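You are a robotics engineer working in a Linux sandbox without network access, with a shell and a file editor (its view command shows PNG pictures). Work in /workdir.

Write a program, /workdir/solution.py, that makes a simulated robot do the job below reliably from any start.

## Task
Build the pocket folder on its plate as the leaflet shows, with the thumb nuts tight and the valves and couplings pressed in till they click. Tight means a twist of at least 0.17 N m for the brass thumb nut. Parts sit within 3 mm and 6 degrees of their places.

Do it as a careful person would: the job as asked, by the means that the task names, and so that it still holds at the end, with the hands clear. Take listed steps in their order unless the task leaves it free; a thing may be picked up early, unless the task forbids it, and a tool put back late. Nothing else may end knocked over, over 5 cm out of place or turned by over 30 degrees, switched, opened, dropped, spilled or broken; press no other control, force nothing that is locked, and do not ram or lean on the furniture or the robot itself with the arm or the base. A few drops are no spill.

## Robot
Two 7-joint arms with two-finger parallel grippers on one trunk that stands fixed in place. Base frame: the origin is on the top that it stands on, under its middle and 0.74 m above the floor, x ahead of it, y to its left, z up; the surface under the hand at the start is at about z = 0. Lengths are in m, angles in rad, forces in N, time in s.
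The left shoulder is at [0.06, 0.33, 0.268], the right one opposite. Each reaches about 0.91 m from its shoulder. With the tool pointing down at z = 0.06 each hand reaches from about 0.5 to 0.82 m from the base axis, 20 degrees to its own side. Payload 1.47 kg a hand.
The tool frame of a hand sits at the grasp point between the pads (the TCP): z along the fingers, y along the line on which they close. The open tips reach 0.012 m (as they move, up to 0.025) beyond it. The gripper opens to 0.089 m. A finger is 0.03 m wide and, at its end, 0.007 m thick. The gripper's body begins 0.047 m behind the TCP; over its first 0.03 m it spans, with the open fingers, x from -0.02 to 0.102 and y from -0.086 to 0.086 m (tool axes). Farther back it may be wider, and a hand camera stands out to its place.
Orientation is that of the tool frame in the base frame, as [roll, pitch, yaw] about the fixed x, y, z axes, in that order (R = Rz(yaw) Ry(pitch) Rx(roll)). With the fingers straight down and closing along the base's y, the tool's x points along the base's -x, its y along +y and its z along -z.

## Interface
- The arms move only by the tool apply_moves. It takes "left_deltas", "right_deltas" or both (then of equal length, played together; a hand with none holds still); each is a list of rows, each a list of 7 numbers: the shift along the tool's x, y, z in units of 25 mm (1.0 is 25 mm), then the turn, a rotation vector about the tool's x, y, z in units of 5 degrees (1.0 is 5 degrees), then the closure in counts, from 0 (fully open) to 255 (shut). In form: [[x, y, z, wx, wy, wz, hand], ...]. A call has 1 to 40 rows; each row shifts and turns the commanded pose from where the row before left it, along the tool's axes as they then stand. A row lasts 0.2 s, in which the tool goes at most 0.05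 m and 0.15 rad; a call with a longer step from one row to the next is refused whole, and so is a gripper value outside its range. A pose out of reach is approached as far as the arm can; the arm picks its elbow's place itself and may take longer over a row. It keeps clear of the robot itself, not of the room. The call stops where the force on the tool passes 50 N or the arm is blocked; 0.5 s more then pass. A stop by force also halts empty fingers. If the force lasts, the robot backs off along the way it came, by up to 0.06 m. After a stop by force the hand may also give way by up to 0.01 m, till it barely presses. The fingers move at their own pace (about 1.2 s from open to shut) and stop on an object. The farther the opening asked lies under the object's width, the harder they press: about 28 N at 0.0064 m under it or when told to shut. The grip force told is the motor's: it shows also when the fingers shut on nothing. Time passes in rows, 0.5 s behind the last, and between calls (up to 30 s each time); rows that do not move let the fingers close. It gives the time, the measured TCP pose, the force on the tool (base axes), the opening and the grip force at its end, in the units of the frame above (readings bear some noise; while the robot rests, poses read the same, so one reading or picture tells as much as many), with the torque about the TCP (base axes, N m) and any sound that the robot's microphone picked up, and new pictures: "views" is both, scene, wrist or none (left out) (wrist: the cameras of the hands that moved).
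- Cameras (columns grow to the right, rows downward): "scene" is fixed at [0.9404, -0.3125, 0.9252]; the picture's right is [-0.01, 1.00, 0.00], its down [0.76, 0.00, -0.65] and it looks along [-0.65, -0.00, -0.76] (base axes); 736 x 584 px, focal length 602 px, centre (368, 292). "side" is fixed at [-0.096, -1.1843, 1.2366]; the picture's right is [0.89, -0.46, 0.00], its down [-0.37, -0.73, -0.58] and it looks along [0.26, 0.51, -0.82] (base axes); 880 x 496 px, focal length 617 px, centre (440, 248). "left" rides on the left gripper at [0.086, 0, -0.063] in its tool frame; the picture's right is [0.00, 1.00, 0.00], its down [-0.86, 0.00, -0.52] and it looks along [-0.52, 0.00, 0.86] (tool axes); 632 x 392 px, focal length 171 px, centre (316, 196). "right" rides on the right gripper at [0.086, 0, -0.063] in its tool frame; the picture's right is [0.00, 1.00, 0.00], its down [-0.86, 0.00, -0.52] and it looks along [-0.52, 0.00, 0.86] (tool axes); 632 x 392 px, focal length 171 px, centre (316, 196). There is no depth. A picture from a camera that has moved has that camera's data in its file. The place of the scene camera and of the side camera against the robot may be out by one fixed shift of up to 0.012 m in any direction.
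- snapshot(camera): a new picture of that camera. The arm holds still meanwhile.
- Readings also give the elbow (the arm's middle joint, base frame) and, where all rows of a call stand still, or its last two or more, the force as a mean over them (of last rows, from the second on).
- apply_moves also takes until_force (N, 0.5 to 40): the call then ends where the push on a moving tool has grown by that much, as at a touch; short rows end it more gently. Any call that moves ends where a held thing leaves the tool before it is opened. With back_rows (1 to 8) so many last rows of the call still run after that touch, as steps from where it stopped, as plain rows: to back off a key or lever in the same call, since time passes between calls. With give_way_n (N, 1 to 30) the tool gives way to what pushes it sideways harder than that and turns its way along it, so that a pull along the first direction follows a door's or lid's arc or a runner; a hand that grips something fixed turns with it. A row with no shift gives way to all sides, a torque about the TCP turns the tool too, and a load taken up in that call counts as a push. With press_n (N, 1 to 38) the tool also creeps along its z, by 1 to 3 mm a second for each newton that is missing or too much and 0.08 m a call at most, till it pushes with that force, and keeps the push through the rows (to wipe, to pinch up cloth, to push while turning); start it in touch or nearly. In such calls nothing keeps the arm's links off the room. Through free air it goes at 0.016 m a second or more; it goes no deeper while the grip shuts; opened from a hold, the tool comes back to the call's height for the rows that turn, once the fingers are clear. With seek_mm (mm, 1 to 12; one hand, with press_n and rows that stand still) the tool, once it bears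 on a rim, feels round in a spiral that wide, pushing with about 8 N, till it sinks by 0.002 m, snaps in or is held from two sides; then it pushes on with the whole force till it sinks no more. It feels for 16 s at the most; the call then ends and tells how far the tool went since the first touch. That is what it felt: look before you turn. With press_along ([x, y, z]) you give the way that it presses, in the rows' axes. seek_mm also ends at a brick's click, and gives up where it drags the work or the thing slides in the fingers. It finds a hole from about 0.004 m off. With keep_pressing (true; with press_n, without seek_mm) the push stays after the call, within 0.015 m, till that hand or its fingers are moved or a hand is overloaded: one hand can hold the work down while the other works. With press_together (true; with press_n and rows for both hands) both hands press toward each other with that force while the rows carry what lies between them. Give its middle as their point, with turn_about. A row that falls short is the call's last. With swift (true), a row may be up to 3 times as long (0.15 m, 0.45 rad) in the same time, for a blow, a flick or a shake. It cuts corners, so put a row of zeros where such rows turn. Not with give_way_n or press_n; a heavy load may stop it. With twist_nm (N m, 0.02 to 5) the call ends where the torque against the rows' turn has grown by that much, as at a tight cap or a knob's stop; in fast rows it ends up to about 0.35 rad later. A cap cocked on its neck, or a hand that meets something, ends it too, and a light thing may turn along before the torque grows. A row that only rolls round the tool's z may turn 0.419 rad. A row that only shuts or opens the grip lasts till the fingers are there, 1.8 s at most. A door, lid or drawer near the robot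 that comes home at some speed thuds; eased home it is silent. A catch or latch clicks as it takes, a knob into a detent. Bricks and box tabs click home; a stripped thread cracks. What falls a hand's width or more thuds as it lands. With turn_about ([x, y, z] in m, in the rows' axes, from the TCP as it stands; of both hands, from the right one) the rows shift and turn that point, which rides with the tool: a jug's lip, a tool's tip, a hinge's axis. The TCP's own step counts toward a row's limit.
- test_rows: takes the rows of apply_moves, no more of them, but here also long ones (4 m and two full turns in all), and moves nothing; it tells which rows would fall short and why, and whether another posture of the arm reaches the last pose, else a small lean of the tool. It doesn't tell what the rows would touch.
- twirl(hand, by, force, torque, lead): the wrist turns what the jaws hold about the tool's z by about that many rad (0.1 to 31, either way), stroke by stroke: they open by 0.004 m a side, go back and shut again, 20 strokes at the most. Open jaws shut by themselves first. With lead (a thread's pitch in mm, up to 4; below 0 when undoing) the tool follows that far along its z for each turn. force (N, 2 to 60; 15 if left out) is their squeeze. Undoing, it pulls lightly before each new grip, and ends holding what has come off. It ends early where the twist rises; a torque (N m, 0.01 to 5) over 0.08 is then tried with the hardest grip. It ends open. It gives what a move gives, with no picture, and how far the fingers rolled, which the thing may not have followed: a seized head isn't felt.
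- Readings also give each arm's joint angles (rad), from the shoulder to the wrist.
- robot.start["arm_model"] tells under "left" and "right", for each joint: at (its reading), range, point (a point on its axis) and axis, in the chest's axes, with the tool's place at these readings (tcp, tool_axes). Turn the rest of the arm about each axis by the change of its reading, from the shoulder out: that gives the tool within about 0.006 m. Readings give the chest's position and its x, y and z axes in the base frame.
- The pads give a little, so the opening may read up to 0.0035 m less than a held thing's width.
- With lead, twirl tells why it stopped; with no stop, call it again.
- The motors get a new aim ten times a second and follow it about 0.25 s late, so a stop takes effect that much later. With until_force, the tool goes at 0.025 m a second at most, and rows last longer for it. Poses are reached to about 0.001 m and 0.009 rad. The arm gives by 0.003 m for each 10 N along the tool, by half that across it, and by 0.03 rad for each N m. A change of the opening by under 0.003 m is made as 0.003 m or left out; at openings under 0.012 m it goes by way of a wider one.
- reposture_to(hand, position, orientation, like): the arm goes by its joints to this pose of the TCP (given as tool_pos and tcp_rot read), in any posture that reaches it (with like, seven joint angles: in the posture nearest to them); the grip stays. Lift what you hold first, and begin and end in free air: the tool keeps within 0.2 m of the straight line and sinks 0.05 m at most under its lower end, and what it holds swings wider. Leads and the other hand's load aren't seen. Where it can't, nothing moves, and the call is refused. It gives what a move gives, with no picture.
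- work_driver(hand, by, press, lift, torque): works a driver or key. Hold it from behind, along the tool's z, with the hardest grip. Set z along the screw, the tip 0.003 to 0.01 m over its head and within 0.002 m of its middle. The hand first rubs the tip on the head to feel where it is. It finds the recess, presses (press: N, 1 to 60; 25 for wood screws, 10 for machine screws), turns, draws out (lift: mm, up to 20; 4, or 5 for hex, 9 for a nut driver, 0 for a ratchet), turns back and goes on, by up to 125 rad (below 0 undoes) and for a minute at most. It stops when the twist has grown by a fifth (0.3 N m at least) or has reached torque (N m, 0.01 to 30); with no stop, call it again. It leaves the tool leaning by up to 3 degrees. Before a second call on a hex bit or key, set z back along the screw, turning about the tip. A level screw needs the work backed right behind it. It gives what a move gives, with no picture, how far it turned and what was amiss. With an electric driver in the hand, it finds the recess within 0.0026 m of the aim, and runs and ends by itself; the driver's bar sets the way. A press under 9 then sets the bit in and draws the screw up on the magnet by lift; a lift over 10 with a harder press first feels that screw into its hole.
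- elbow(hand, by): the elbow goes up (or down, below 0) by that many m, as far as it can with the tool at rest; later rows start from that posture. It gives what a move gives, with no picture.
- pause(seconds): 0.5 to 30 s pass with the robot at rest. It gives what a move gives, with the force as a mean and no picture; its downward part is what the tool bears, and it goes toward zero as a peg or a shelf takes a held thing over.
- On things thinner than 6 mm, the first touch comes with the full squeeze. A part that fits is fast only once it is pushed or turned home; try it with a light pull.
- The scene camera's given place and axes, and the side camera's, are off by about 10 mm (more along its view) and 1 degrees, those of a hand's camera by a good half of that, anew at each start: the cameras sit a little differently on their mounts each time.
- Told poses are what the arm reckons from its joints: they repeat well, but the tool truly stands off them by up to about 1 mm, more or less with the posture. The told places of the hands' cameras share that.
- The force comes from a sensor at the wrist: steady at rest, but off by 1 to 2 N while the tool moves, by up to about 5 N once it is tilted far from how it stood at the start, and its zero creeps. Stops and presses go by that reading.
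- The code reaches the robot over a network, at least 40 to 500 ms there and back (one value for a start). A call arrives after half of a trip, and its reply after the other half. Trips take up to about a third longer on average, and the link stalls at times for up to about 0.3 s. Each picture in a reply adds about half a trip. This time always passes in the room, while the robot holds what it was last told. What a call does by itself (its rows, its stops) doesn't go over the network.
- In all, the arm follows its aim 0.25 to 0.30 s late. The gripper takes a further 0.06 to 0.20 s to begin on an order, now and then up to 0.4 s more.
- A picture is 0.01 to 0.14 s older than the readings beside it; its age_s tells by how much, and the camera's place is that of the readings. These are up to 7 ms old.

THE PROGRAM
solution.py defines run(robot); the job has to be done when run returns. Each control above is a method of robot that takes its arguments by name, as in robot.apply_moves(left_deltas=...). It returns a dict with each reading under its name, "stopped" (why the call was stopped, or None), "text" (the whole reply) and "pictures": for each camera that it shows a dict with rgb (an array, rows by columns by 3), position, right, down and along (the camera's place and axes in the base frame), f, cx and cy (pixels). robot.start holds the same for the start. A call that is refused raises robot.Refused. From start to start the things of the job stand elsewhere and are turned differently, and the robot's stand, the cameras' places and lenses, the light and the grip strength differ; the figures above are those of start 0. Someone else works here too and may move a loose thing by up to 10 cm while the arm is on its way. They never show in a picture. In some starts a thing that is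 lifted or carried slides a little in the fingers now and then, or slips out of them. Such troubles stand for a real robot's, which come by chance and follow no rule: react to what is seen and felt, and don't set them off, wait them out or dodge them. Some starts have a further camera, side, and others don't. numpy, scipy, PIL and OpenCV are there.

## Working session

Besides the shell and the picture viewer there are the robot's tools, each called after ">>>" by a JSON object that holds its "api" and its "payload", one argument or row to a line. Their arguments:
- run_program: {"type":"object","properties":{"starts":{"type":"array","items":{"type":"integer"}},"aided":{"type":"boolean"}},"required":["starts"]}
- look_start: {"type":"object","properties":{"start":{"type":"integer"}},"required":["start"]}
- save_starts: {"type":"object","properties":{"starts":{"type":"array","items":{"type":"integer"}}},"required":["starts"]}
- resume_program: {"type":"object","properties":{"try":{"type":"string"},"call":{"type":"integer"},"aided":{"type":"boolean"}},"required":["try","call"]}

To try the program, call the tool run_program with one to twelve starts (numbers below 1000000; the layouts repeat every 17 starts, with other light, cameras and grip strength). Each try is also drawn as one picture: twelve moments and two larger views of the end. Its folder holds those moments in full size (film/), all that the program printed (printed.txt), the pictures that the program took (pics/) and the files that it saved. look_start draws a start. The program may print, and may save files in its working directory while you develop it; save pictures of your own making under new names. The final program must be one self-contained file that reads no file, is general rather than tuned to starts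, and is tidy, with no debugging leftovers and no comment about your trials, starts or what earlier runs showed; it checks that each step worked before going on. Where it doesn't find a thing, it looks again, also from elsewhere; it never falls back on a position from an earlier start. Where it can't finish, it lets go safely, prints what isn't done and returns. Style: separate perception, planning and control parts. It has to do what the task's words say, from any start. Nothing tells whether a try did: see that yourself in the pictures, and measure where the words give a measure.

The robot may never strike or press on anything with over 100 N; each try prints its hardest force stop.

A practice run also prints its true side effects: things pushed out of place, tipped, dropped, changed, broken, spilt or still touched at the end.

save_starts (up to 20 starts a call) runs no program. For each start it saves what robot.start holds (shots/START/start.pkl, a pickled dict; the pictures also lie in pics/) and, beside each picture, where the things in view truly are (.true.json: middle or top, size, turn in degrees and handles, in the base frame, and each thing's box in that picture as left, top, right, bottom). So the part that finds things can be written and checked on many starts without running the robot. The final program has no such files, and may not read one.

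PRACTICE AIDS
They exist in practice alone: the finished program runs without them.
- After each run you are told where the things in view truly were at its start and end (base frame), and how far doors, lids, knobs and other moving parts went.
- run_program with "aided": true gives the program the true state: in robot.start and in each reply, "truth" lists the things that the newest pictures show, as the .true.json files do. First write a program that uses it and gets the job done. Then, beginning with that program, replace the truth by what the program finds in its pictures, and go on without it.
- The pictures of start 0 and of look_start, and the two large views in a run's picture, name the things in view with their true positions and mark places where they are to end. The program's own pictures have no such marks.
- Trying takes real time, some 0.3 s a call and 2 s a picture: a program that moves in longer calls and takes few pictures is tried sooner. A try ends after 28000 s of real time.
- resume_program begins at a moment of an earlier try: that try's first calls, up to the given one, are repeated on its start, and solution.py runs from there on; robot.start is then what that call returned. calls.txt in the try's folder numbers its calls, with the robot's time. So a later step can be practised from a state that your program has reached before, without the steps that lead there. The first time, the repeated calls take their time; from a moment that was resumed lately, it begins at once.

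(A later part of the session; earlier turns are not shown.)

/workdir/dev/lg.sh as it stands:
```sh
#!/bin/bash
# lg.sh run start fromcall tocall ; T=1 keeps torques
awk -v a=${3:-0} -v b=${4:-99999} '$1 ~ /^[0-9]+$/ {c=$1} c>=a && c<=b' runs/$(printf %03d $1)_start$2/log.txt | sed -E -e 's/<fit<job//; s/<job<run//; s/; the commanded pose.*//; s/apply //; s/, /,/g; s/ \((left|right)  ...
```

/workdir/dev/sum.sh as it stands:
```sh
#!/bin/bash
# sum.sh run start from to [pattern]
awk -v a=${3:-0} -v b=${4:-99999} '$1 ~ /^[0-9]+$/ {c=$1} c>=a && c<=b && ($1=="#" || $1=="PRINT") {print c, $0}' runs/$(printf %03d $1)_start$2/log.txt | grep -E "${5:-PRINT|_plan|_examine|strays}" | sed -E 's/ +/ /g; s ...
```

>>> {"api": "run_program", "payload": {
  "starts": [95,94]
}}

```text
start 95: the program ran to its end; ended at 4593 s after 2233 calls; force stops 0; side effects: none; picture: runs/039_start95/film.png
truly, at the start (base frame, m): pocket template middle [0.466, 0.436, 0.013], turned 157.0 degrees; long folding bar middle [0.263, 0.385, 0.014], turned -53.0 degrees; air cylinder middle [0.354, -0.361, 0.015], turned -177.0 degrees; short folding bar middle [0.339, 0.599, 0.014], turned 114.0 degrees; air cylinder middle [0.054, -0.12, 0.015], turned -132.0 degrees; short folding bar middle [0.027, 0.142, 0.014], turned -23.0 degrees; air cylinder middle [0.105, -0.202, 0.015], turned 76.0 degrees; long folding bar middle [0.125, 0.462, 0.014], turned -143.0 degrees; air cylinder middle [0.228, -0.264, 0.015], turned -153.0 degrees; air manifold middle [0.24, 0.573, 0.011], turned 121.0 degrees; brass thumb nut middle [0.47, -0.036, 0.007], turned -164.0 degrees; throttle valve middle [0.474, -0.16, 0.007], turned 40.0 degrees; brass thumb nut middle [0.238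, -0.129, 0.007], turned 3.0 degrees; throttle valve middle [0.375, -0.096, 0.007], turned -178.0 degrees; brass thumb nut middle [0.471, -0.091, 0.007], turned 174.0 degrees; throttle valve middle [0.175, -0.41, 0.007], turned -66.0 degrees
truly, at the end (base frame, m): pocket template middle [0.466, 0.436, 0.013], turned 157.0 degrees; long folding bar middle [0.263, 0.385, 0.014], turned -53.0 degrees; air cylinder middle [0.354, -0.361, 0.015], turned -177.0 degrees; short folding bar middle [0.339, 0.599, 0.014], turned 114.0 degrees; air cylinder middle [0.054, -0.12, 0.015], turned -132.0 degrees; short folding bar middle [0.027, 0.142, 0.014], turned -23.0 degrees; air cylinder middle [0.105, -0.202, 0.015], turned 76.0 degrees; long folding bar middle [0.125, 0.462, 0.014], turned -143.0 degrees; air cylinder middle [0.228, -0.264, 0.015], turned -153.0 degrees; air manifold middle [0.4, 0.1, 0.025], turned -90.0 degrees; brass thumb nut middle [0.47, -0.036, 0.007], turned -164.0 degrees; throttle valve middle [0.474, -0.16, 0.007], turned 40.0 degrees; brass thumb nut middle [0.238, -0.129, 0.007], turned 3.0 degrees; throttle valve middle [0.375, -0.096, 0.007], turned -178.0 degrees; brass thumb nut middle [0.471, -0.091, 0.007], turned 174.0 degrees; throttle valve middle [0.175, -0.41, 0.007], turned -66.0 degrees
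[212] green coupling: it doesn't stand in its hole
[333] green coupling: it doesn't stand in its hole
[530] green coupling: it doesn't lie where it was seen
[986] green coupling: it doesn't lie where it was seen
[1137] no view: the right arm found no way
[1475] green coupling: it doesn't lie where it was seen
[1645] green coupling: it doesn't lie where it was seen
[2216] STOP g no green coupling was found that can be taken
[2218] fitted 1, clock 4592 cpu 955 real 4216 views 413

start 94: the program ran to its end; ended at 768 s after 424 calls; force stops 0; side effects: none; picture: runs/039_start94/film.png
truly, at the start (base frame, m): pocket template middle [0.386, 0.405, 0.013], turned -171.0 degrees; long folding bar middle [0.232, 0.389, 0.014], turned 68.0 degrees; air cylinder middle [0.118, 0.035, 0.015], turned 32.0 degrees; short folding bar middle [0.528, 0.566, 0.014], turned -76.0 degrees; air cylinder middle [0.32, -0.203, 0.015], turned -174.0 degrees; short folding bar middle [0.131, 0.23, 0.014], turned 124.0 degrees; air cylinder middle [0.095, -0.133, 0.015], turned 20.0 degrees; long folding bar middle [0.047, 0.515, 0.014], turned -24.0 degrees; air cylinder middle [0.346, -0.293, 0.015], turned 109.0 degrees; air manifold middle [0.333, 0.581, 0.011], turned -11.0 degrees; brass thumb nut middle [0.545, -0.087, 0.007], turned -18.0 degrees; throttle valve middle [0.26, -0.228, 0.007], turned 69.0 degrees; brass thumb nut middle [0.29, -0.391, 0.007], turned -87.0 degrees; throttle valve middle [0.365, -0.476, 0.007], turned -76.0 degrees; brass thumb nut middle [0.177, -0.126, 0.007], turned 94.0 degrees; throttle valve middle [0.512, -0.336, 0.007], turned -33.0 degrees
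truly, at the end (base frame, m): pocket template middle [0.386, 0.405, 0.013], turned -171.0 degrees; long folding bar middle [0.232, 0.389, 0.014], turned 68.0 degrees; air cylinder middle [0.118, 0.035, 0.015], turned 32.0 degrees; short folding bar middle [0.528, 0.566, 0.014], turned -76.0 degrees; air cylinder middle [0.32, -0.203, 0.015], turned -174.0 degrees; short folding bar middle [0.131, 0.23, 0.014], turned 124.0 degrees; air cylinder middle [0.095, -0.133, 0.015], turned 20.0 degrees; long folding bar middle [0.047, 0.515, 0.014], turned -24.0 degrees; air cylinder middle [0.346, -0.293, 0.015], turned 109.0 degrees; air manifold middle [0.449, 0.1, 0.025], turned -90.0 degrees; brass thumb nut middle [0.545, -0.087, 0.007], turned -18.0 degrees; throttle valve middle [0.26, -0.228, 0.007], turned 69.0 degrees; brass thumb nut middle [0.29, -0.391, 0.007], turned -87.0 degrees; throttle valve middle [0.365, -0.476, 0.007], turned -76.0 degrees; brass thumb nut middle [0.177, -0.126, 0.007], turned 94.0 degrees; throttle valve middle [0.512, -0.336, 0.007], turned -33.0 degrees
[173] green coupling: it has been laid down and must be looked at anew
[191] green coupling: the right arm found no way
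[421] STOP g a green coupling could not be fitted
[424] fitted 1, clock 768 cpu 148 real 705 views 77
```

```bash
cd /workdir; W=150 dev/lg.sh 39 95 165 215 | cut -c1-130; W=130 dev/sum.sh 39 95 212 700 "PRINT|_plan|_examine"; W=130 dev/sum.sh 39 94 160 999 "PRINT|_plan|inspect"
```

```text
165 314s l touch<_lower<_find_hole [380.9 79.7 75.5] F [0.7,-0.3,0.1] w 0.0179 stopped in row 5: touch
 # _lower height 10.9 off [ 0.2 -1.1 10.9 -0.2 -0. 0.1]
166 315s l push<_find_hole [381. 79.4 75.5] F [1.1,1.1,3.3] w 0.0179
167 316s l push<_find_hole [381.7 79.4 75.4] F [-0.3,0.8,8.8] w 0.0177
168 317s l push<_find_hole [382.1 79.8 75.3] F [0.6,1.3,11.4] w 0.0177
169 318s l push<_find_hole [382.6 80.2 75.1] F [0.9,-0.5,0.1] w 0.0177
 # push False height 3.3
170 320s l reach<_find_hole [382.1 82.4 80.6] F [0.6,-0.5,0.1] w 0.0177
171 321s l touch<_lower<_find_hole [382.1 81.9 75.6] F [0.7,-0.2,0.1] w 0.0177 stopped in row 5: touch
 # _lower height 11.1 off [ 1.6 1.2 11.1 0.1 -0.3 0.1]
172 323s l push<_find_hole [382.6 81.9 75.4] F [1.6,-1.6,3.1] w 0.0177
173 324s l push<_find_hole [382.8 81.2 74.6] F [0.7,-1.0,6.9] w 0.0177
174 325s l push<_find_hole [382.8 81.2 74.5] F [0.9,-0.9,8.8] w 0.0177
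175 326s l push<_find_hole [383.2 81.4 74.3] F [1.6,-0.2,13.2] w 0.0177
176 328s l push<_find_hole [383.5 81.3 74.3] F [0.1,-2.1,0.7] w 0.0177
 # push False height 2.5
177 329s l reach<_find_hole [382.2 79.5 81.1] F [0.6,-0.4,0.0] w 0.0177
178 330s l touch<_lower<_find_hole [383.3 79.7 74.1] F [0.7,-0.2,0.8] w 0.0177 stopped in row 5: touch
 # _lower height 9.5 off [ 2.6 -1. 9.5 0.1 -0.1 -0.1]
179 332s l push<_find_hole [382.9 79.5 74.1] F [0.6,0.8,6.1] w 0.0177
180 333s l push<_find_hole [383.8 79.5 73.8] F [1.0,1.7,9.4] w 0.0177
181 334s l push<_find_hole [384.8 80.1 73.7] F [0.7,-0.4,0.3] w 0.0177
 # push False height 1.9
182 335s l reach<_find_hole [378.1 80.9 81.2] F [0.7,-0.1,0.1] w 0.0177
183 337s l touch<_lower<_find_hole [378.6 80.6 75.2] F [0.4,-0.4,0.7] w 0.0177 stopped in row 5: touch
 # _lower height 10.6 off [-2.1 -0. 10.6 0.1 -0. 0.2]
184 338s l push<_find_hole [378.7 80.5 75.2] F [-0.7,0.5,4.2] w 0.0177
185 340s l push<_find_hole [378.9 80.5 75. ] F [-1.1,1.3,9.8] w 0.0177
186 341s l push<_find_hole [379.6 80.9 74.8] F [0.7,-0.5,0.8] w 0.0177
 # push False height 3.0
187 342s l reach<_find_hole [384.9 80.9 81.2] F [0.6,-0.4,0.0] w 0.0177
188 344s l touch<_lower<_find_hole [385.4 80.7 73.2] F [1.1,-0.7,0.7] w 0.0177 stopped in row 6: touch
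 # _lower height 8.7 off [ 4.9 0.1 8.7 0.1 -0.3 0.3]
 # _find_hole True off [ 4.9 0.1 8.7 0.1 -0.3 0.3]
189 345s l push<_plug_in [385.8 80.5 73.1] F [0.9,0.1,3.3] w 0.0177
190 346s l push<_plug_in [386.2 80.5 72.8] F [2.0,1.3,8.7] w 0.0177
191 347s l push<_plug_in [386.2 80.5 72.6] F [2.0,1.8,11.2] w 0.0177
192 349s l push<_plug_in [387.2 80.5 72.1] F [5.1,-0.2,11.7] w 0.0177
193 350s l push<_plug_in [387.1 80.6 72. ] F [6.1,-0.8,13.1] w 0.0177
194 351s l push<_plug_in [387.6 80.6 71.2] F [8.7,-0.1,14.3] w 0.0177
195 352s l push<_plug_in [388.5 80.8 70.2] F [8.8,0.4,18.7] w 0.0177
196 354s l push<_plug_in [389. 80.5 69.8] F [9.2,-1.1,18.7] w 0.0177
197 355s l push<_plug_in [389.7 80.7 68.7] F [10.9,-2.1,18.8] w 0.0177
198 356s l push<_plug_in [390.9 80.7 66.5] F [11.8,-2.8,17.2] w 0.0177
199 357s l push<_plug_in [391.5 80.6 65.2] F [11.9,-2.8,16.7] w 0.0177
200 359s l push<_plug_in [391.3 80.6 65.1] F [8.5,-1.4,22.9] w 0.0177
201 360s l push<_plug_in [391.8 80.6 65.1] F [2.2,2.4,33.5] w 0.0177
202 361s l push<_plug_in [391.9 80.6 65.2] F [-1.7,0.3,5.7] w 0.0177
 # push False height -0.9
203 363s l set_opening<let_go<_leave [391.7 80.5 65.2] F [0.5,-0.5,0.4] w 0.0248
204 364s l _leave<_plug_in [392.7 80.5 109.9] F [0.5,-0.4,0.4] w 0.0248
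205 366s l set_opening<_press_home<_plug_in [392.7 80.4 109.9] F [0.7,-0.5,0.3] w 0.032
206 367s l repos travel<arrive<_press_home [430.3 56.9 132.6] F [0.4,0.0,0.9] w 0.032 q [2.388,0.155,-1.665,2.452,-0.372,0.489,-1.
207 368s l repos travel<arrive<_press_home [400.1 80.9 125.9] F [0.4,-0.1,0.2] w 0.032 q [1.939,-0.038,-1.304,2.372,-0.056,0.78,-1
208 370s l reach<arrive<_press_home [400.1 81.1 125.7] F [0.3,0.0,0.2] w 0.032
209 372s l reach<_press_home<_plug_in [400. 81.2 87.1] F [0.2,0.2,0.3] w 0.032
210 374s l set_opening<shut_on<_press_home [400. 81.2 87.1] F [0.0,0.2,0.2] w 0.0021
211 375s l set_opening<_press_home<_plug_in [400. 81.2 87.1] F [0.1,0.2,0.3] w 0.032
212 377s l _press_home<_plug_in [400.4 80.7 125.7] F [0.0,0.0,0.1] w 0.032
PRINT green coupling: it doesn't stand in its hole
213 382s l repos travel<look<look_at [380.4 45. 111.6] F [0.5,-0.7,1.0] w 0.032 q [2.096,0.501,-1.211,2.206,-0.044,0.953,1.955]
214 383s l look<look_at<_stray_guesses [380.4 45. 111.6] F [0.4,-0.7,0.8] w 0.032
215 snap left look<look_at<_stray_guesses view 29
212 PRINT green coupling: it doesn't stand in its hole
224 _examine guess [.456 .092 .009] ev .44 -> ev .46 [.456 .092 .009] down [1. . -.] floor .1 cpu 1.5
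224 _plan RELAY down [1. -. -.] green coupling left c1.7 tilt0 op12 at [.456 .092 .009] cpu 4.1
242 _plan green coupling left c6.2 tilt58 op12 at [.24 .56 .009]
333 PRINT green coupling: it doesn't stand in its hole
366 _examine guess [.416 .101 .02] ev .32 -> ev .16 [.424 .097 .038] down [.93 -. .36] floor 25.9 cpu 1.8
380 _examine guess [.224 -.26 .004] ev .37 -> ev .24 [.224 -.256 .019] down [.49 -. .87] floor -2.1 cpu 1.7
410 _examine guess [.231 -.249 .009] ev .31 -> ev .22 [.24 -.259 .011] down [.91 -. .42] floor -2.4 cpu 1.6
420 _examine guess [.238 -.261 .007] ev .30 -> ev .40 [.235 -.255 .017] down [.61 -. .79] floor -3.4 cpu 1.6
459 _examine guess [.228 -.284 .008] ev .39 -> ev .20 [.234 -.295 .023] down [.7 . .72] floor 4.4 cpu 1.5
470 _examine guess [.23 -.273 .005] ev .23 -> ev .14 [.237 -.281 .016] down [.66 -. .75] floor -3.0 cpu 1.5
523 _plan RELAY down [1. -. -.] green coupling left c3.5 tilt0 op12 at [.235 -.255 .017]
530 PRINT green coupling: it doesn't lie where it was seen
553 _examine guess [.433 .095 .015] ev .48 -> ev .02 [.426 .093 .031] down [.41 . .91] floor 9.5 cpu 1.6
578 _examine guess [.225 -.26 .008] ev .43 -> ev .33 [.23 -.257 .028] down [.6 -. .8] floor 8.0 cpu 1.6
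589 _examine guess [.239 -.268 .004] ev .31 -> ev .27 [.241 -.264 .018] down [.76 -. .65] floor .4 cpu 1.7
633 _examine guess [.088 -.162 .006] ev .26 -> ev .21 [.079 -.149 .009] down [1. -. .02] floor .4 cpu 3.0
666 _examine guess [.075 -.182 .005] ev .52 -> ev .25 [.085 -.183 .014] down [.88 . -.47] floor 1.0 cpu 2.5
173 PRINT green coupling: it has been laid down and must be looked at anew
188 _plan green coupling right c6.3 tilt58 op12 at [.04 .157 .009]
191 PRINT green coupling: the right arm found no way
196 _plan RELAY down [1. -. -.] green coupling right c2.2 tilt-0 op12 at [.04 .157 .009] cpu 3.3
223 _plan RELAY down [1. -. -.] green coupling right c1.8 tilt0 op12 at [.04 .16 .009] cpu 3.6
241 _plan RELAY down [1. -. -.] green coupling right c1.8 tilt0 op12 at [.04 .16 .009] cpu 3.7
259 _plan RELAY down [1. -. -.] green coupling right c1.8 tilt0 op12 at [.04 .16 .009] cpu 3.7
277 _plan RELAY down [1. -. -.] green coupling right c1.8 tilt0 op12 at [.041 .16 .009] cpu 3.7
295 _plan RELAY down [1. -. -.] green coupling right c1.8 tilt0 op12 at [.041 .16 .009] cpu 3.6
313 _plan RELAY down [1. -. -.] green coupling right c1.8 tilt0 op12 at [.04 .16 .009] cpu 3.6
331 _plan RELAY down [1. -. -.] green coupling right c1.8 tilt0 op12 at [.04 .16 .009] cpu 3.5
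349 _plan RELAY down [1. -. -.] green coupling right c1.8 tilt0 op12 at [.04 .16 .009] cpu 3.5
367 _plan RELAY down [1. -. -.] green coupling right c1.8 tilt0 op12 at [.04 .16 .009] cpu 3.8
385 _plan RELAY down [1. -. -.] green coupling right c1.8 tilt0 op12 at [.04 .16 .009] cpu 3.6
403 _plan RELAY down [1. -. -.] green coupling right c1.8 tilt0 op12 at [.04 .16 .009] cpu 3.7
421 PRINT STOP g a green coupling could not be fitted
424 PRINT fitted 1, clock 768 cpu 148 real 705 views 77
```

View /workdir/runs/039_start95/film.png

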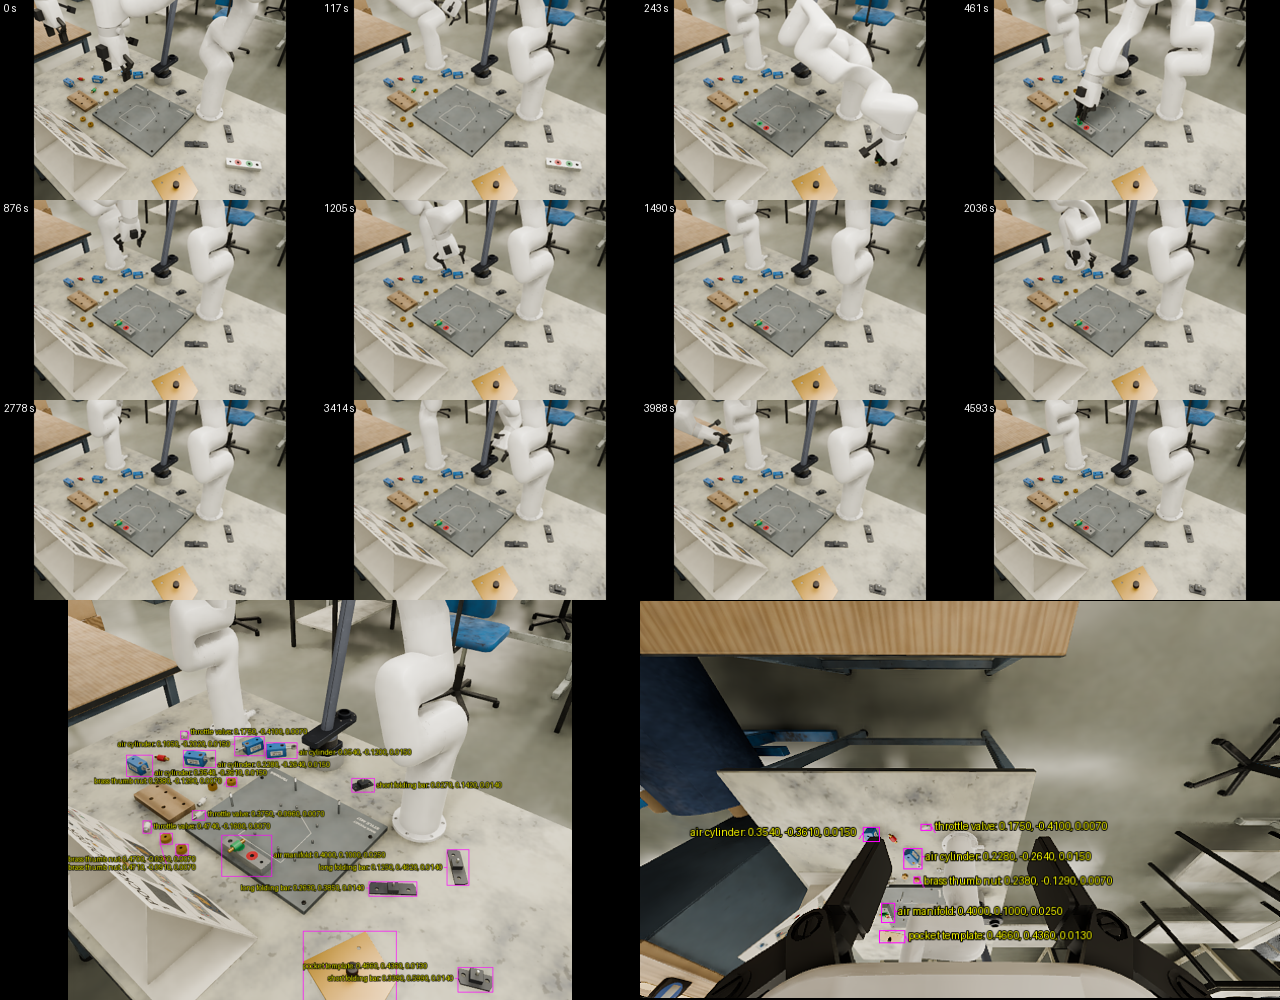

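```bash
cd /workdir && sed -n 160,245p src/d3_transfers.py; sed -n 276,335p src/d3_transfers.py; sed -n 358,470p src/d3_transfers.py
```

```text
    """The way in for the open fingers, along them or from straight above, or None."""
    pose = thing.pose @ grip.tool
    backs = [-0.06 * pose[:3, 2]] * bool(pose[2, 2] > -0.98) + [HOVER * Z]
    for spare, back in itertools.product((12 * MM, 7 * MM, 5 * MM), backs):
        room = min(elbow_room(pose, back, grip.width + spare, obstacles), spare / 2 - 2 * MM)
        steps = np.array([shift(share * back) for share in (0.15, 0.3, 0.6, 1)])
        if room > 0 and not cuts(thing.shape, grip.width + spare, inverse(thing.pose) @ steps @ pose):
            apart = obstacles.gaps(thing.boxes, MM) > (-np.inf if back[:2].any() else 0)
            if thing.boxes.at(steps).gaps(obstacles[apart], MM).min() > 0:
                return Approach(tightness(room), pose, back, grip.width + spare)
    return None


def approaches_to_push(thing, way, floor, obstacles):
    """The ways down behind a thing from which the shut fingertips can push it along."""
    ahead, tips = unit(way), (floor + 2 * MM, carry(thing.pose, thing.kind.centre)[2] - MM)
    for turning, aside, tip in itertools.product((90, -90, 0, 180), (0, 6 * MM, -6 * MM), tips):
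        place = carry(thing.pose, thing.kind.centre) * (1, 1, 0) + aside * np.cross(Z, ahead)
        pose = raised(shift(place), tip + tip_reach(0)) @ pointing(heading(way) + turning * DEG)
        while cuts(thing.shape, 0, inverse(thing.pose) @ pose):
            pose = shift(-2 * MM * ahead) @ pose
        pose = shift(-2 * MM * ahead) @ pose
        room = min(elbow_room(shift(share * way) @ pose, HOVER * Z, 0, obstacles) for share in (0, 0.5, 1))
        if room > 0:
            yield Approach(tightness(room) + 100 * (abs(aside) + tip - tips[0]) + (turning % 180 == 0),
                           pose, HOVER * Z, 0.0)


def approaches_to_leave(kind, grip, goals, obstacles, least=0.0):
    """The ways down to those of the goals at which the fingers can open."""
    found = []
    for pose in filter(is_workable, np.array(goals) @ grip.tool):
        back = max(HOVER, kind.entry + 0.012) * Z
        room = elbow_room(pose, back, grip.width + RELEASE, obstacles)
        if room > least:
            found.append(Approach(np.pi - lean_of(pose) + tightness(room), pose, back, grip.width + RELEASE))
    return by_cost(found)[:26]


def spins(kind, seat):
    """The poses that do for a seat."""
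    count = 24 if kind in PLUGS else 12 if kind.is_round else 1
    return [seat @ turn(Z, 2 * np.pi * k / count) for k in range(count)]


class Planner:
    """Chooses hands, grips and postures.  The hand that doesn't work is taken to be parked."""

    AWKWARD = 8.5

    def __init__(self, scene, arms, parked):
        self.scene, self.arms, self.parked = scene, arms, parked
        self.failures, self.floor = [], LEAFLET_HEIGHT
        self._stations, self._daring = {}, 0.0

    def choose_parking(self):
        """Has each arm wait turned outward, as far back as its surroundings need."""
        for side, arm in self.arms.items():
            space = self.space(side, FULL_OPENING, self.scene.obstacles())
            for yaw in SIDES[side] * np.array([90, 115, 140]) * DEG:
                pose = planar(*arm.shoulder[:2], yaw) @ shift((0.37, 0, 0.38)) @ pointing(0)
                if space.tool_room(pose)[0] >= space.LIMIT:
                    break
            postures = arm.solve(pose)
            self.parked[side] = postures[strain(postures).argmin()]

    def space(self, side, opening, obstacles, load=None, other_joints=None, daring=0.0):
        other = OTHER[side]
        joints = self.parked[other] if other_joints is None else other_joints
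        return Workspace(self.arms[side], arm_balls(self.arms[other], joints), obstacles, self.floor,
                         opening, load, daring)

    def _least_daring(self, attempt):
        """The first thing that an attempt finds as it may come closer and closer to the robot itself."""
        for self._daring in (0.0, 7 * MM, 16 * MM):
            self._stations.clear()
            found = attempt()
            if found:
                break
        return found

    def nearer_side(self, point):
        return min(SIDES, key=lambda side: length(point[:2] - self.arms[side].shoulder[:2]))

    def lookouts(self, side, opening, mount, spot, distance, near, yaws, tilts, overhead):
        """Postures in which the hand's camera faces a spot or is right over it, the best first."""
        for cost, low in itertools.islice(lows, 4 if ways else 0):
            for way in ways:
                postures = space.arm.follow(low, way_in + way)
                if postures is None or space.arm_room(postures, space.SHY_AT_WORK).min() < 0:
                    continue
                room = space.arm_room(postures[-1])[0]
                doubt = self._doubt(side, low) + self._doubt(side, postures[-1])
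                if room > 0 and doubt < np.inf:
                    total = cost + approach.cost + cramp(room) + cramp(space.tool_room(way[-1])[0])
                    found.append(Station(total + doubt, approach, side, postures[-1], low))
                    if not doubt:
                        return by_cost(found)[0]
                    break
        return by_cost(found)[0] if found else None

    def note_failure(self, side, joints, for_good=False):
        self.failures += [(side, joints)] * (2 if for_good else 1)

    def _doubt(self, side, joints):
        """What it costs that a hand has failed near this pose; too many failures rule it out."""
        pose = self.arms[side].tool(joints)[0]
        near = [(where, tried) for where, tried in self.failures
                if distance_between(self.arms[where].tool(tried)[0], pose) < 0.025]
        own = [tried for where, tried in near if where == side]
        same = sum(joint_distance(tried, joints) < 0.3 for tried in own)
        return 3 * len(near) + same if same < 2 and len(own) < 4 else np.inf

    def away_from_other(self, side, pose):
        return unit((place_of(pose) - self.arms[OTHER[side]].shoulder) * (1, 1, 0))

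    def _stations_for(self, side, approaches, load, obstacles, near):
        return by_cost(filter(None, (self._station(side, approach, load, obstacles, near)
                                     for approach in approaches)))

    def placings(self, side, held, width, goals, near):
        """The stations at which a held thing, given in the tool's frame, comes to one of the goals."""
        obstacles = self.scene.obstacles()
        ends = approaches_to_leave(held.kind, Grip(0, inverse(held.pose), width), goals, obstacles)
        return self._least_daring(lambda: self._stations_for(side, ends, held.boxes, obstacles, near))

    def transfer(self, options, goals, postures, enough=8):
        """The best way to bring a thing to one of the goals, or None; options are things with grips."""
        self._stations.clear()
        around = {thing: self.scene.obstacles(but=thing) for thing in options}
        found = []
        for _, grip, thing in by_cost((grip.cost, grip, thing)
                                      for thing, grips in options.items() for grip in grips):
            if len(found) >= enough or any(plan.cost < grip.cost + 1 for plan in found):
                break
            obstacles, load = around[thing], thing.shape.boxes.at(inverse(grip.tool))
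            start = approach_to_take(thing, grip, obstacles)
            ends = start and approaches_to_leave(thing.kind, grip, goals, obstacles)
            for side, near in postures.items() if ends else ():
                take = self._station(side, start, load, obstacles, near)
                leave = take and self._stations_for(side, ends, load, obstacles, take.joints)
                if leave:
                    found.append(Transfer(grip.cost + take.cost + leave[0].cost, thing, grip, take, goals))
        return by_cost(found)[0] if found else None

    def overheads(self, thing, height, opening, postures):
        return [option[1:] for option in by_cost(found)]

    def resting_places(self, kind, down, but=None, count=5):
        """For each of the best free spots on the table, the frames there in which a thing may rest."""
        points, room = self.scene.free_spots(but)
        reach = np.min([np.abs(length(points[:, :2] - arm.shoulder[:2]) - 0.4)
                        for arm in self.arms.values()], 0)
        score = np.minimum(room - kind.shape.radius, 0.1) - 0.25 * reach \
            - 0.05 * length(points - place_of(self.scene.plate.pose))
        boxes, obstacles = kind.shape.boxes.at(kind.resting(down)), self.scene.obstacles(but)
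        for index in np.argsort(-score)[:150]:
            places = [planar(*points[index, :2], yaw) for yaw in ALL_YAWS]
            places = [place for place in places if count and score[index] > -np.inf
                      and boxes.at(place).gaps(obstacles, 0.02).min() > 0.01]
            if places:
                score[length(points - points[index]) < 0.1] = -np.inf
                count -= 1
                yield places

    def _relay(self, thing, grips, down, onward, postures, worth=np.inf, drop=0.0):
        """A transfer that lays a thing where the onward way costs less than worth, or None.

        The thing may be let go so far above the table.
        """
        kind, obstacles = thing.kind, self.scene.obstacles(but=thing)
        options = {thing: [grip for grip in grips if approach_to_take(thing, grip, obstacles)]}

        def to(places, enough):
            goals = [place @ rest for place in places for rest in kind.rests(down)]
            plan = self.transfer(options, [raised(goal, drop) for goal in goals], postures, enough)
            return plan and plan._replace(goals=goals)

        for places in self.resting_places(kind, down, but=thing) if options[thing] else ():
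            if to(places, 1):
                ranked = by_cost((onward(Thing(kind, place @ kind.resting(down))), place) for place in places)
                ranked = [place for cost, place in ranked if cost < worth]
                for count in (2, len(ranked)) if ranked else ():
                    plan = to(ranked[:count], 4)
                    if plan and plan.cost < worth:
                        return plan
        return None

    def _cost(self, thing, grips, goals, postures):
        plan = self.transfer({thing: grips}, goals, postures, 2)
        return plan.cost if plan else np.inf

    def _onward(self, things, goals, postures):
        """For things that lie about as usual the straight transfer, or else a relay."""
        straight = self.transfer({thing: usual_grips(thing.kind) for thing in things}, goals, postures)
        if straight and straight.cost < self.AWKWARD:
            return straight
        plans = (self._relay(thing, usual_grips(thing.kind), thing.kind.down,
                             lambda laid: self._cost(laid, usual_grips(laid.kind), goals, postures),
                             postures, straight.cost - 1.5 if straight else np.inf) for thing in things)
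        return next(filter(None, plans), straight)

    def _righting(self, thing, postures):
        """A transfer that lays a thing in the open, as it usually lies or on the way to that."""
        kind, floor = thing.kind, floor_at(self.scene.floors, thing.middle)
        usual = [raised(rest, DROP) for rest in kind.rests(kind.down)]
        for down, goes_on in way_stations(thing):
            further = list(free_grips(Thing(kind, kind.resting(down)), 0, kind.down)) if goes_on else []

            def onward(laid):
                goals = [planar(*laid.middle[:2], yaw) @ rest for rest in usual for yaw in ALL_YAWS]
                return self._cost(laid, further, goals, postures) if goes_on else 0

            plan = self._relay(thing, free_grips(thing, floor, down), down, onward, postures, drop=DROP)
            if plan:
                return plan
        return None

    def _shove(self, thing, postures):
        """A push that brings a thing out of a tight place to where it can be gripped, or None."""
        kind, obstacles, ways = thing.kind, self.scene.obstacles(but=thing), []
        floor = floor_at(self.scene.floors, thing.middle)
        grips = [grip for down, _ in way_stations(thing) for grip in free_grips(thing, floor, down)]
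        grips = grips[::len(grips) // 16 + 1]

        def freedom(way):
            moved = Thing(kind, shift(way) @ thing.pose)
            return np.mean([bool(approach_to_take(moved, grip, obstacles)) for grip in grips] or 0)

        least, now = min(thing.boxes.at(shift(2 * MM * Z)).gaps(obstacles, MM).min(), 0) - MM, freedom(0 * Z)
        for (x, y), distance in itertools.product(circle(1, corners=24), (0.02, 0.035, 0.05)):
            way = distance * np.array([x, y, 0])
            swept = thing.boxes.at([shift(share * way + 2 * MM * Z) for share in np.linspace(0.2, 1, 5)])
            if swept.gaps(obstacles, MM).min() > least and freedom(way) > now:
                ways.append((20 * distance - 4 * freedom(way), way))
        self._stations.clear()
        for cost, way in by_cost(ways):
            approaches = by_cost(approaches_to_push(thing, way, floor, obstacles))
            for station in by_cost(station for side, near in postures.items() for station in self._stations_for(
                    side, approaches[:6], None, self.scene.obstacles(), near)):
                if self.arms[station.side].follow(station.low, [shift(way) @ station.approach.pose]) is not None:
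                    return Shove(cost + station.cost, thing, station, way)
        return None

    def next_move(self, things, goals, postures):
        """The next move that brings one of the things toward a goal, or None."""
        return self._least_daring(lambda: self._best_move(things, goals, postures))

    def _best_move(self, things, goals, postures):
        """What lies amiss comes first; a thing is only shoved where it can't be taken."""
        groups = [[thing] for thing in things if not thing.lies_as_usual]
        for group in groups + [[thing for thing in things if thing.lies_as_usual]]:
            move = self._onward([thing for thing in group if thing.lean < 30 * DEG], goals, postures)
            for remedy, thing in itertools.product((self._righting, self._shove), group):
                move = move or remedy(thing, postures)
            if move:
                return move
        return None
```

```bash
cd /workdir && sed -n 1,94p src/c2b_strays.py; W=190 dev/lg.sh 39 94 186 200
```

```text
ANYHOW = np.array([10 * MM, 10 * MM, 6 * MM, 12 * DEG, 12 * DEG, 20 * DEG])


def slabs_of(floors):
    """The flat bodies of the plate and the rack, on which a part may come to lie."""
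    return Boxes.joined([floor.boxes[:1] for floor in floors])


def floor_at(floors, point):
    """The height of the slab or the table under a point."""
    slabs = slabs_of(floors)
    return slabs.tops()[slabs.distances(np.r_[point[:2], 5 * MM][None])[:, 0] == 0].max(initial=0)


def nearby(bodies, kind, spot):
    return [body for body in bodies if body.boxes.distances(spot[None]).min() < 0.06 + kind.shape.radius]


def stray_spots(view, kind, floors, others):
    """Where a view shows something that has a kind's tone or size and is none of the others."""
    grid = TableGrid(2 * MM, 20 * MM)
    colours, known = view.from_above(grid)
    hulls = [carry(body.pose, hull) for body in others for hull in body.shape.hulls[body in floors:]]
    explained = view.covered(hulls, grid.points)
    ground = is_bare(colours) \
        | view.covered([carry(floor.pose, floor.shape.hulls[0]) for floor in floors], grid.points)
    known &= cv2.blur((ground & known).astype(np.float32), (75, 75)) \
        > 0.3 * cv2.blur(known.astype(np.float32), (75, 75))
    spots = [patches(colours, known, grid, tone, explained) for tone in kind.tones]
    if kind is MANIFOLD:
        spots.append(outline_spots(view, kind, grid.points[::2, ::2][(known > explained)[::2, ::2]]))
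    return np.vstack([each[(view.pixel_size(each) < 2.2 * MM) & (view.slant(each) < 56 * DEG)][:10]
                      for each in spots])


def outline_spots(view, kind, points, count=4):
    """The points round which the edges of a long box show best; its colour tells nothing."""
    points = points[(view.pixel_size(points) < 2.2 * MM) & (view.slant(points) < 56 * DEG)].astype(float)
    poses = [planar(0, 0, yaw, -0.015) @ turn(X, 90 * DEG) @ shift((0, 15 * MM, -11 * MM))
             for yaw in np.arange(0, 180, 6) * DEG]
    scores = np.full(len(points), -1.0)
    cells = np.round(points[:, :2] / 0.12) @ (1, 100)
    for cell in np.unique(cells):
        middle = points[cells == cell].mean(0)
        scores[cells == cell] = search(view, kind.shape, shift(middle) @ poses,
                                       points[cells == cell] - middle, 2).max(0)
    spots = []
    while len(spots) < count and scores.max(initial=0) > 0.27:
        spots.append(points[scores.argmax()])
        scores[length(points - spots[-1]) < kind.shape.radius] = -1
    return np.reshape(spots, (-1, 3))


def strays(view, kind, floors, others):
    """Rough guesses, the best first, at things of a kind that may lie anyhow and anywhere."""
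    found = []
    for spot, down in itertools.product(stray_spots(view, kind, floors, others), kind.likely_faces):
        near = nearby(others, kind, spot)
        for pose in guesses(view, kind, spot, down, floor_at(floors, spot), 0.45 * kind.shape.radius)[:2]:
            pose = fit([view], kind.shape, pose, ANYHOW)
            outline = Outline(view, kind.shape, pose, near)
            evidence = (outline.evidence() + outline.weakest_half()) / 2
            if evidence > 0.7 * kind.chance and outline.share > 0.3:
                found.append(Thing(kind, pose, evidence))
    kept = []
    for thing in sorted(found, key=lambda thing: -thing.evidence):
        if all(length(thing.middle - other.middle) > 0.6 * kind.shape.radius for other in kept):
            kept.append(thing)
    return kept


def borne_out(views, kind, pose, others):
    """A thing at a pose, with the evidence and the support that the views give it together."""
    outlines = [Outline(view, kind.shape, pose, others) for view in views]
    weights = np.array([outline.weights.sum() + 1e-6 for outline in outlines])
    evidence = np.average([outline.evidence() for outline in outlines], weights=weights)
    return Thing(kind, pose, evidence, min(view.pixel_size(place_of(pose)) for view in views),
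                 weights.sum() * (evidence - 0.7 * kind.chance))


def is_sunk(shape, pose, floors, depth):
    """Whether a shape would reach so deep into the table or a slab."""
    corners, slabs = carry(pose, shape.corners) + depth * Z, slabs_of(floors)
    cores = Boxes(slabs.poses, slabs.halves - (depth, depth, 0))
    return corners[:, 2].min() < 0 or cores.distances(corners).min() == 0


def meeting_point(eyes, points):
    """The point nearest to the lines from the eyes through the points, or else near the points."""
    across = [np.eye(3) - 0.99 * np.outer(ray, ray) for ray in unit(np.subtract(points, eyes))]
    return np.linalg.solve(sum(across), sum(a @ point for a, point in zip(across, points)))

186 374s l repos travel<look<look_at [ 46.6 138.7 128.3] F [-0.1,0.3,0.1] w 0.0369 q [2.635,-1.604,-0.956,2.981,-0.969,1.696,1.283]
187 376s l look<look_at<_examine [ 46.8 138.8 128.5] F [-0.1,0.3,-0.1] w 0.0369
188 snap left look<look_at<_examine view 39
 # _examine guess [0.04 0.16 0.009] ev 0.00 -> ev 0.47 [0.04 0.157 0.009] down [ 1. 0. -0.] floor -0.1 cpu 1.7
 # search True lacks []
 # _plan green coupling right c6.3 tilt58 op12 at [0.04 0.157 0.009]
189 381s l repos travel<park<use [303.6 408.6 291.2] F [0.2,0.3,0.4] w 0.0369 q [0.595,-0.965,-0.536,2.47,-0.492,1.606,0.644]
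190 384s l repos travel<park<use [ 59.8 700.1 380. ] F [-0.4,0.2,0.1] w 0.0369 q [-1.342,-0.354,-0.182,1.953,-0.061,1.539,0.061]
191 385s r set_opening<_go_to<_take [ 60. -699.6 379.9] F [-0.1,0.0,-0.3] w 0.0297
PRINT green coupling: the right arm found no way
192 399s r repos travel<look<look_at [-304.2 -631.7 289.7] F [-0.1,-0.5,-0.2] w 0.0297 q [-1.539,-0.552,-0.771,2.44,-1.026,0.705,0.429]
193 401s r repos travel<look<look_at [ -83.3 -605.3 115.2] F [-0.6,-0.2,0.1] w 0.0297 q [-1.314,-0.744,-1.705,2.941,-2.035,-0.117,0.826]
194 402s r repos travel<look<look_at [ 16.4 -622.8 129.1] F [-0.4,-0.2,-0.1] w 0.0297 q [-0.915,-0.588,-1.723,2.817,-2.279,-0.393,0.702]
195 404s r look<look_at<look_round [ 16.3 -622.8 129.1] F [-0.6,-0.1,-0.2] w 0.0297
196 snap right look<look_at<look_round view 40
 # search True lacks []
 # _plan RELAY down [ 1. -0. -0.] green coupling right c2.2 tilt-0 op12 at [0.04 0.157 0.009] cpu 3.3
197 411s r repos travel<arrive<_go_to [ 16.3 -622.8 129.1] F [-0.6,-0.1,-0.1] w 0.0297 q [-0.916,-0.588,-1.721,2.819,-2.278,-0.393,0.703]
198 412s r repos travel<arrive<_go_to [ -83.3 -605. 115.5] F [-0.1,-0.3,0.2] w 0.0297 q [-1.312,-0.737,-1.709,2.943,-2.021,-0.126,0.812]
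199 413s r repos travel<arrive<_go_to [ -84.8 -605.9 114.3] F [-0.2,0.0,0.1] w 0.0297 q [-1.302,-0.745,-1.719,2.937,-2.023,-0.117,0.808]
200 415s r repos travel<arrive<_go_to [-304.2 -631.6 289.4] F [-0.3,-0.3,-0.1] w 0.0297 q [-1.539,-0.555,-0.773,2.442,-1.03,0.702,0.428]
```

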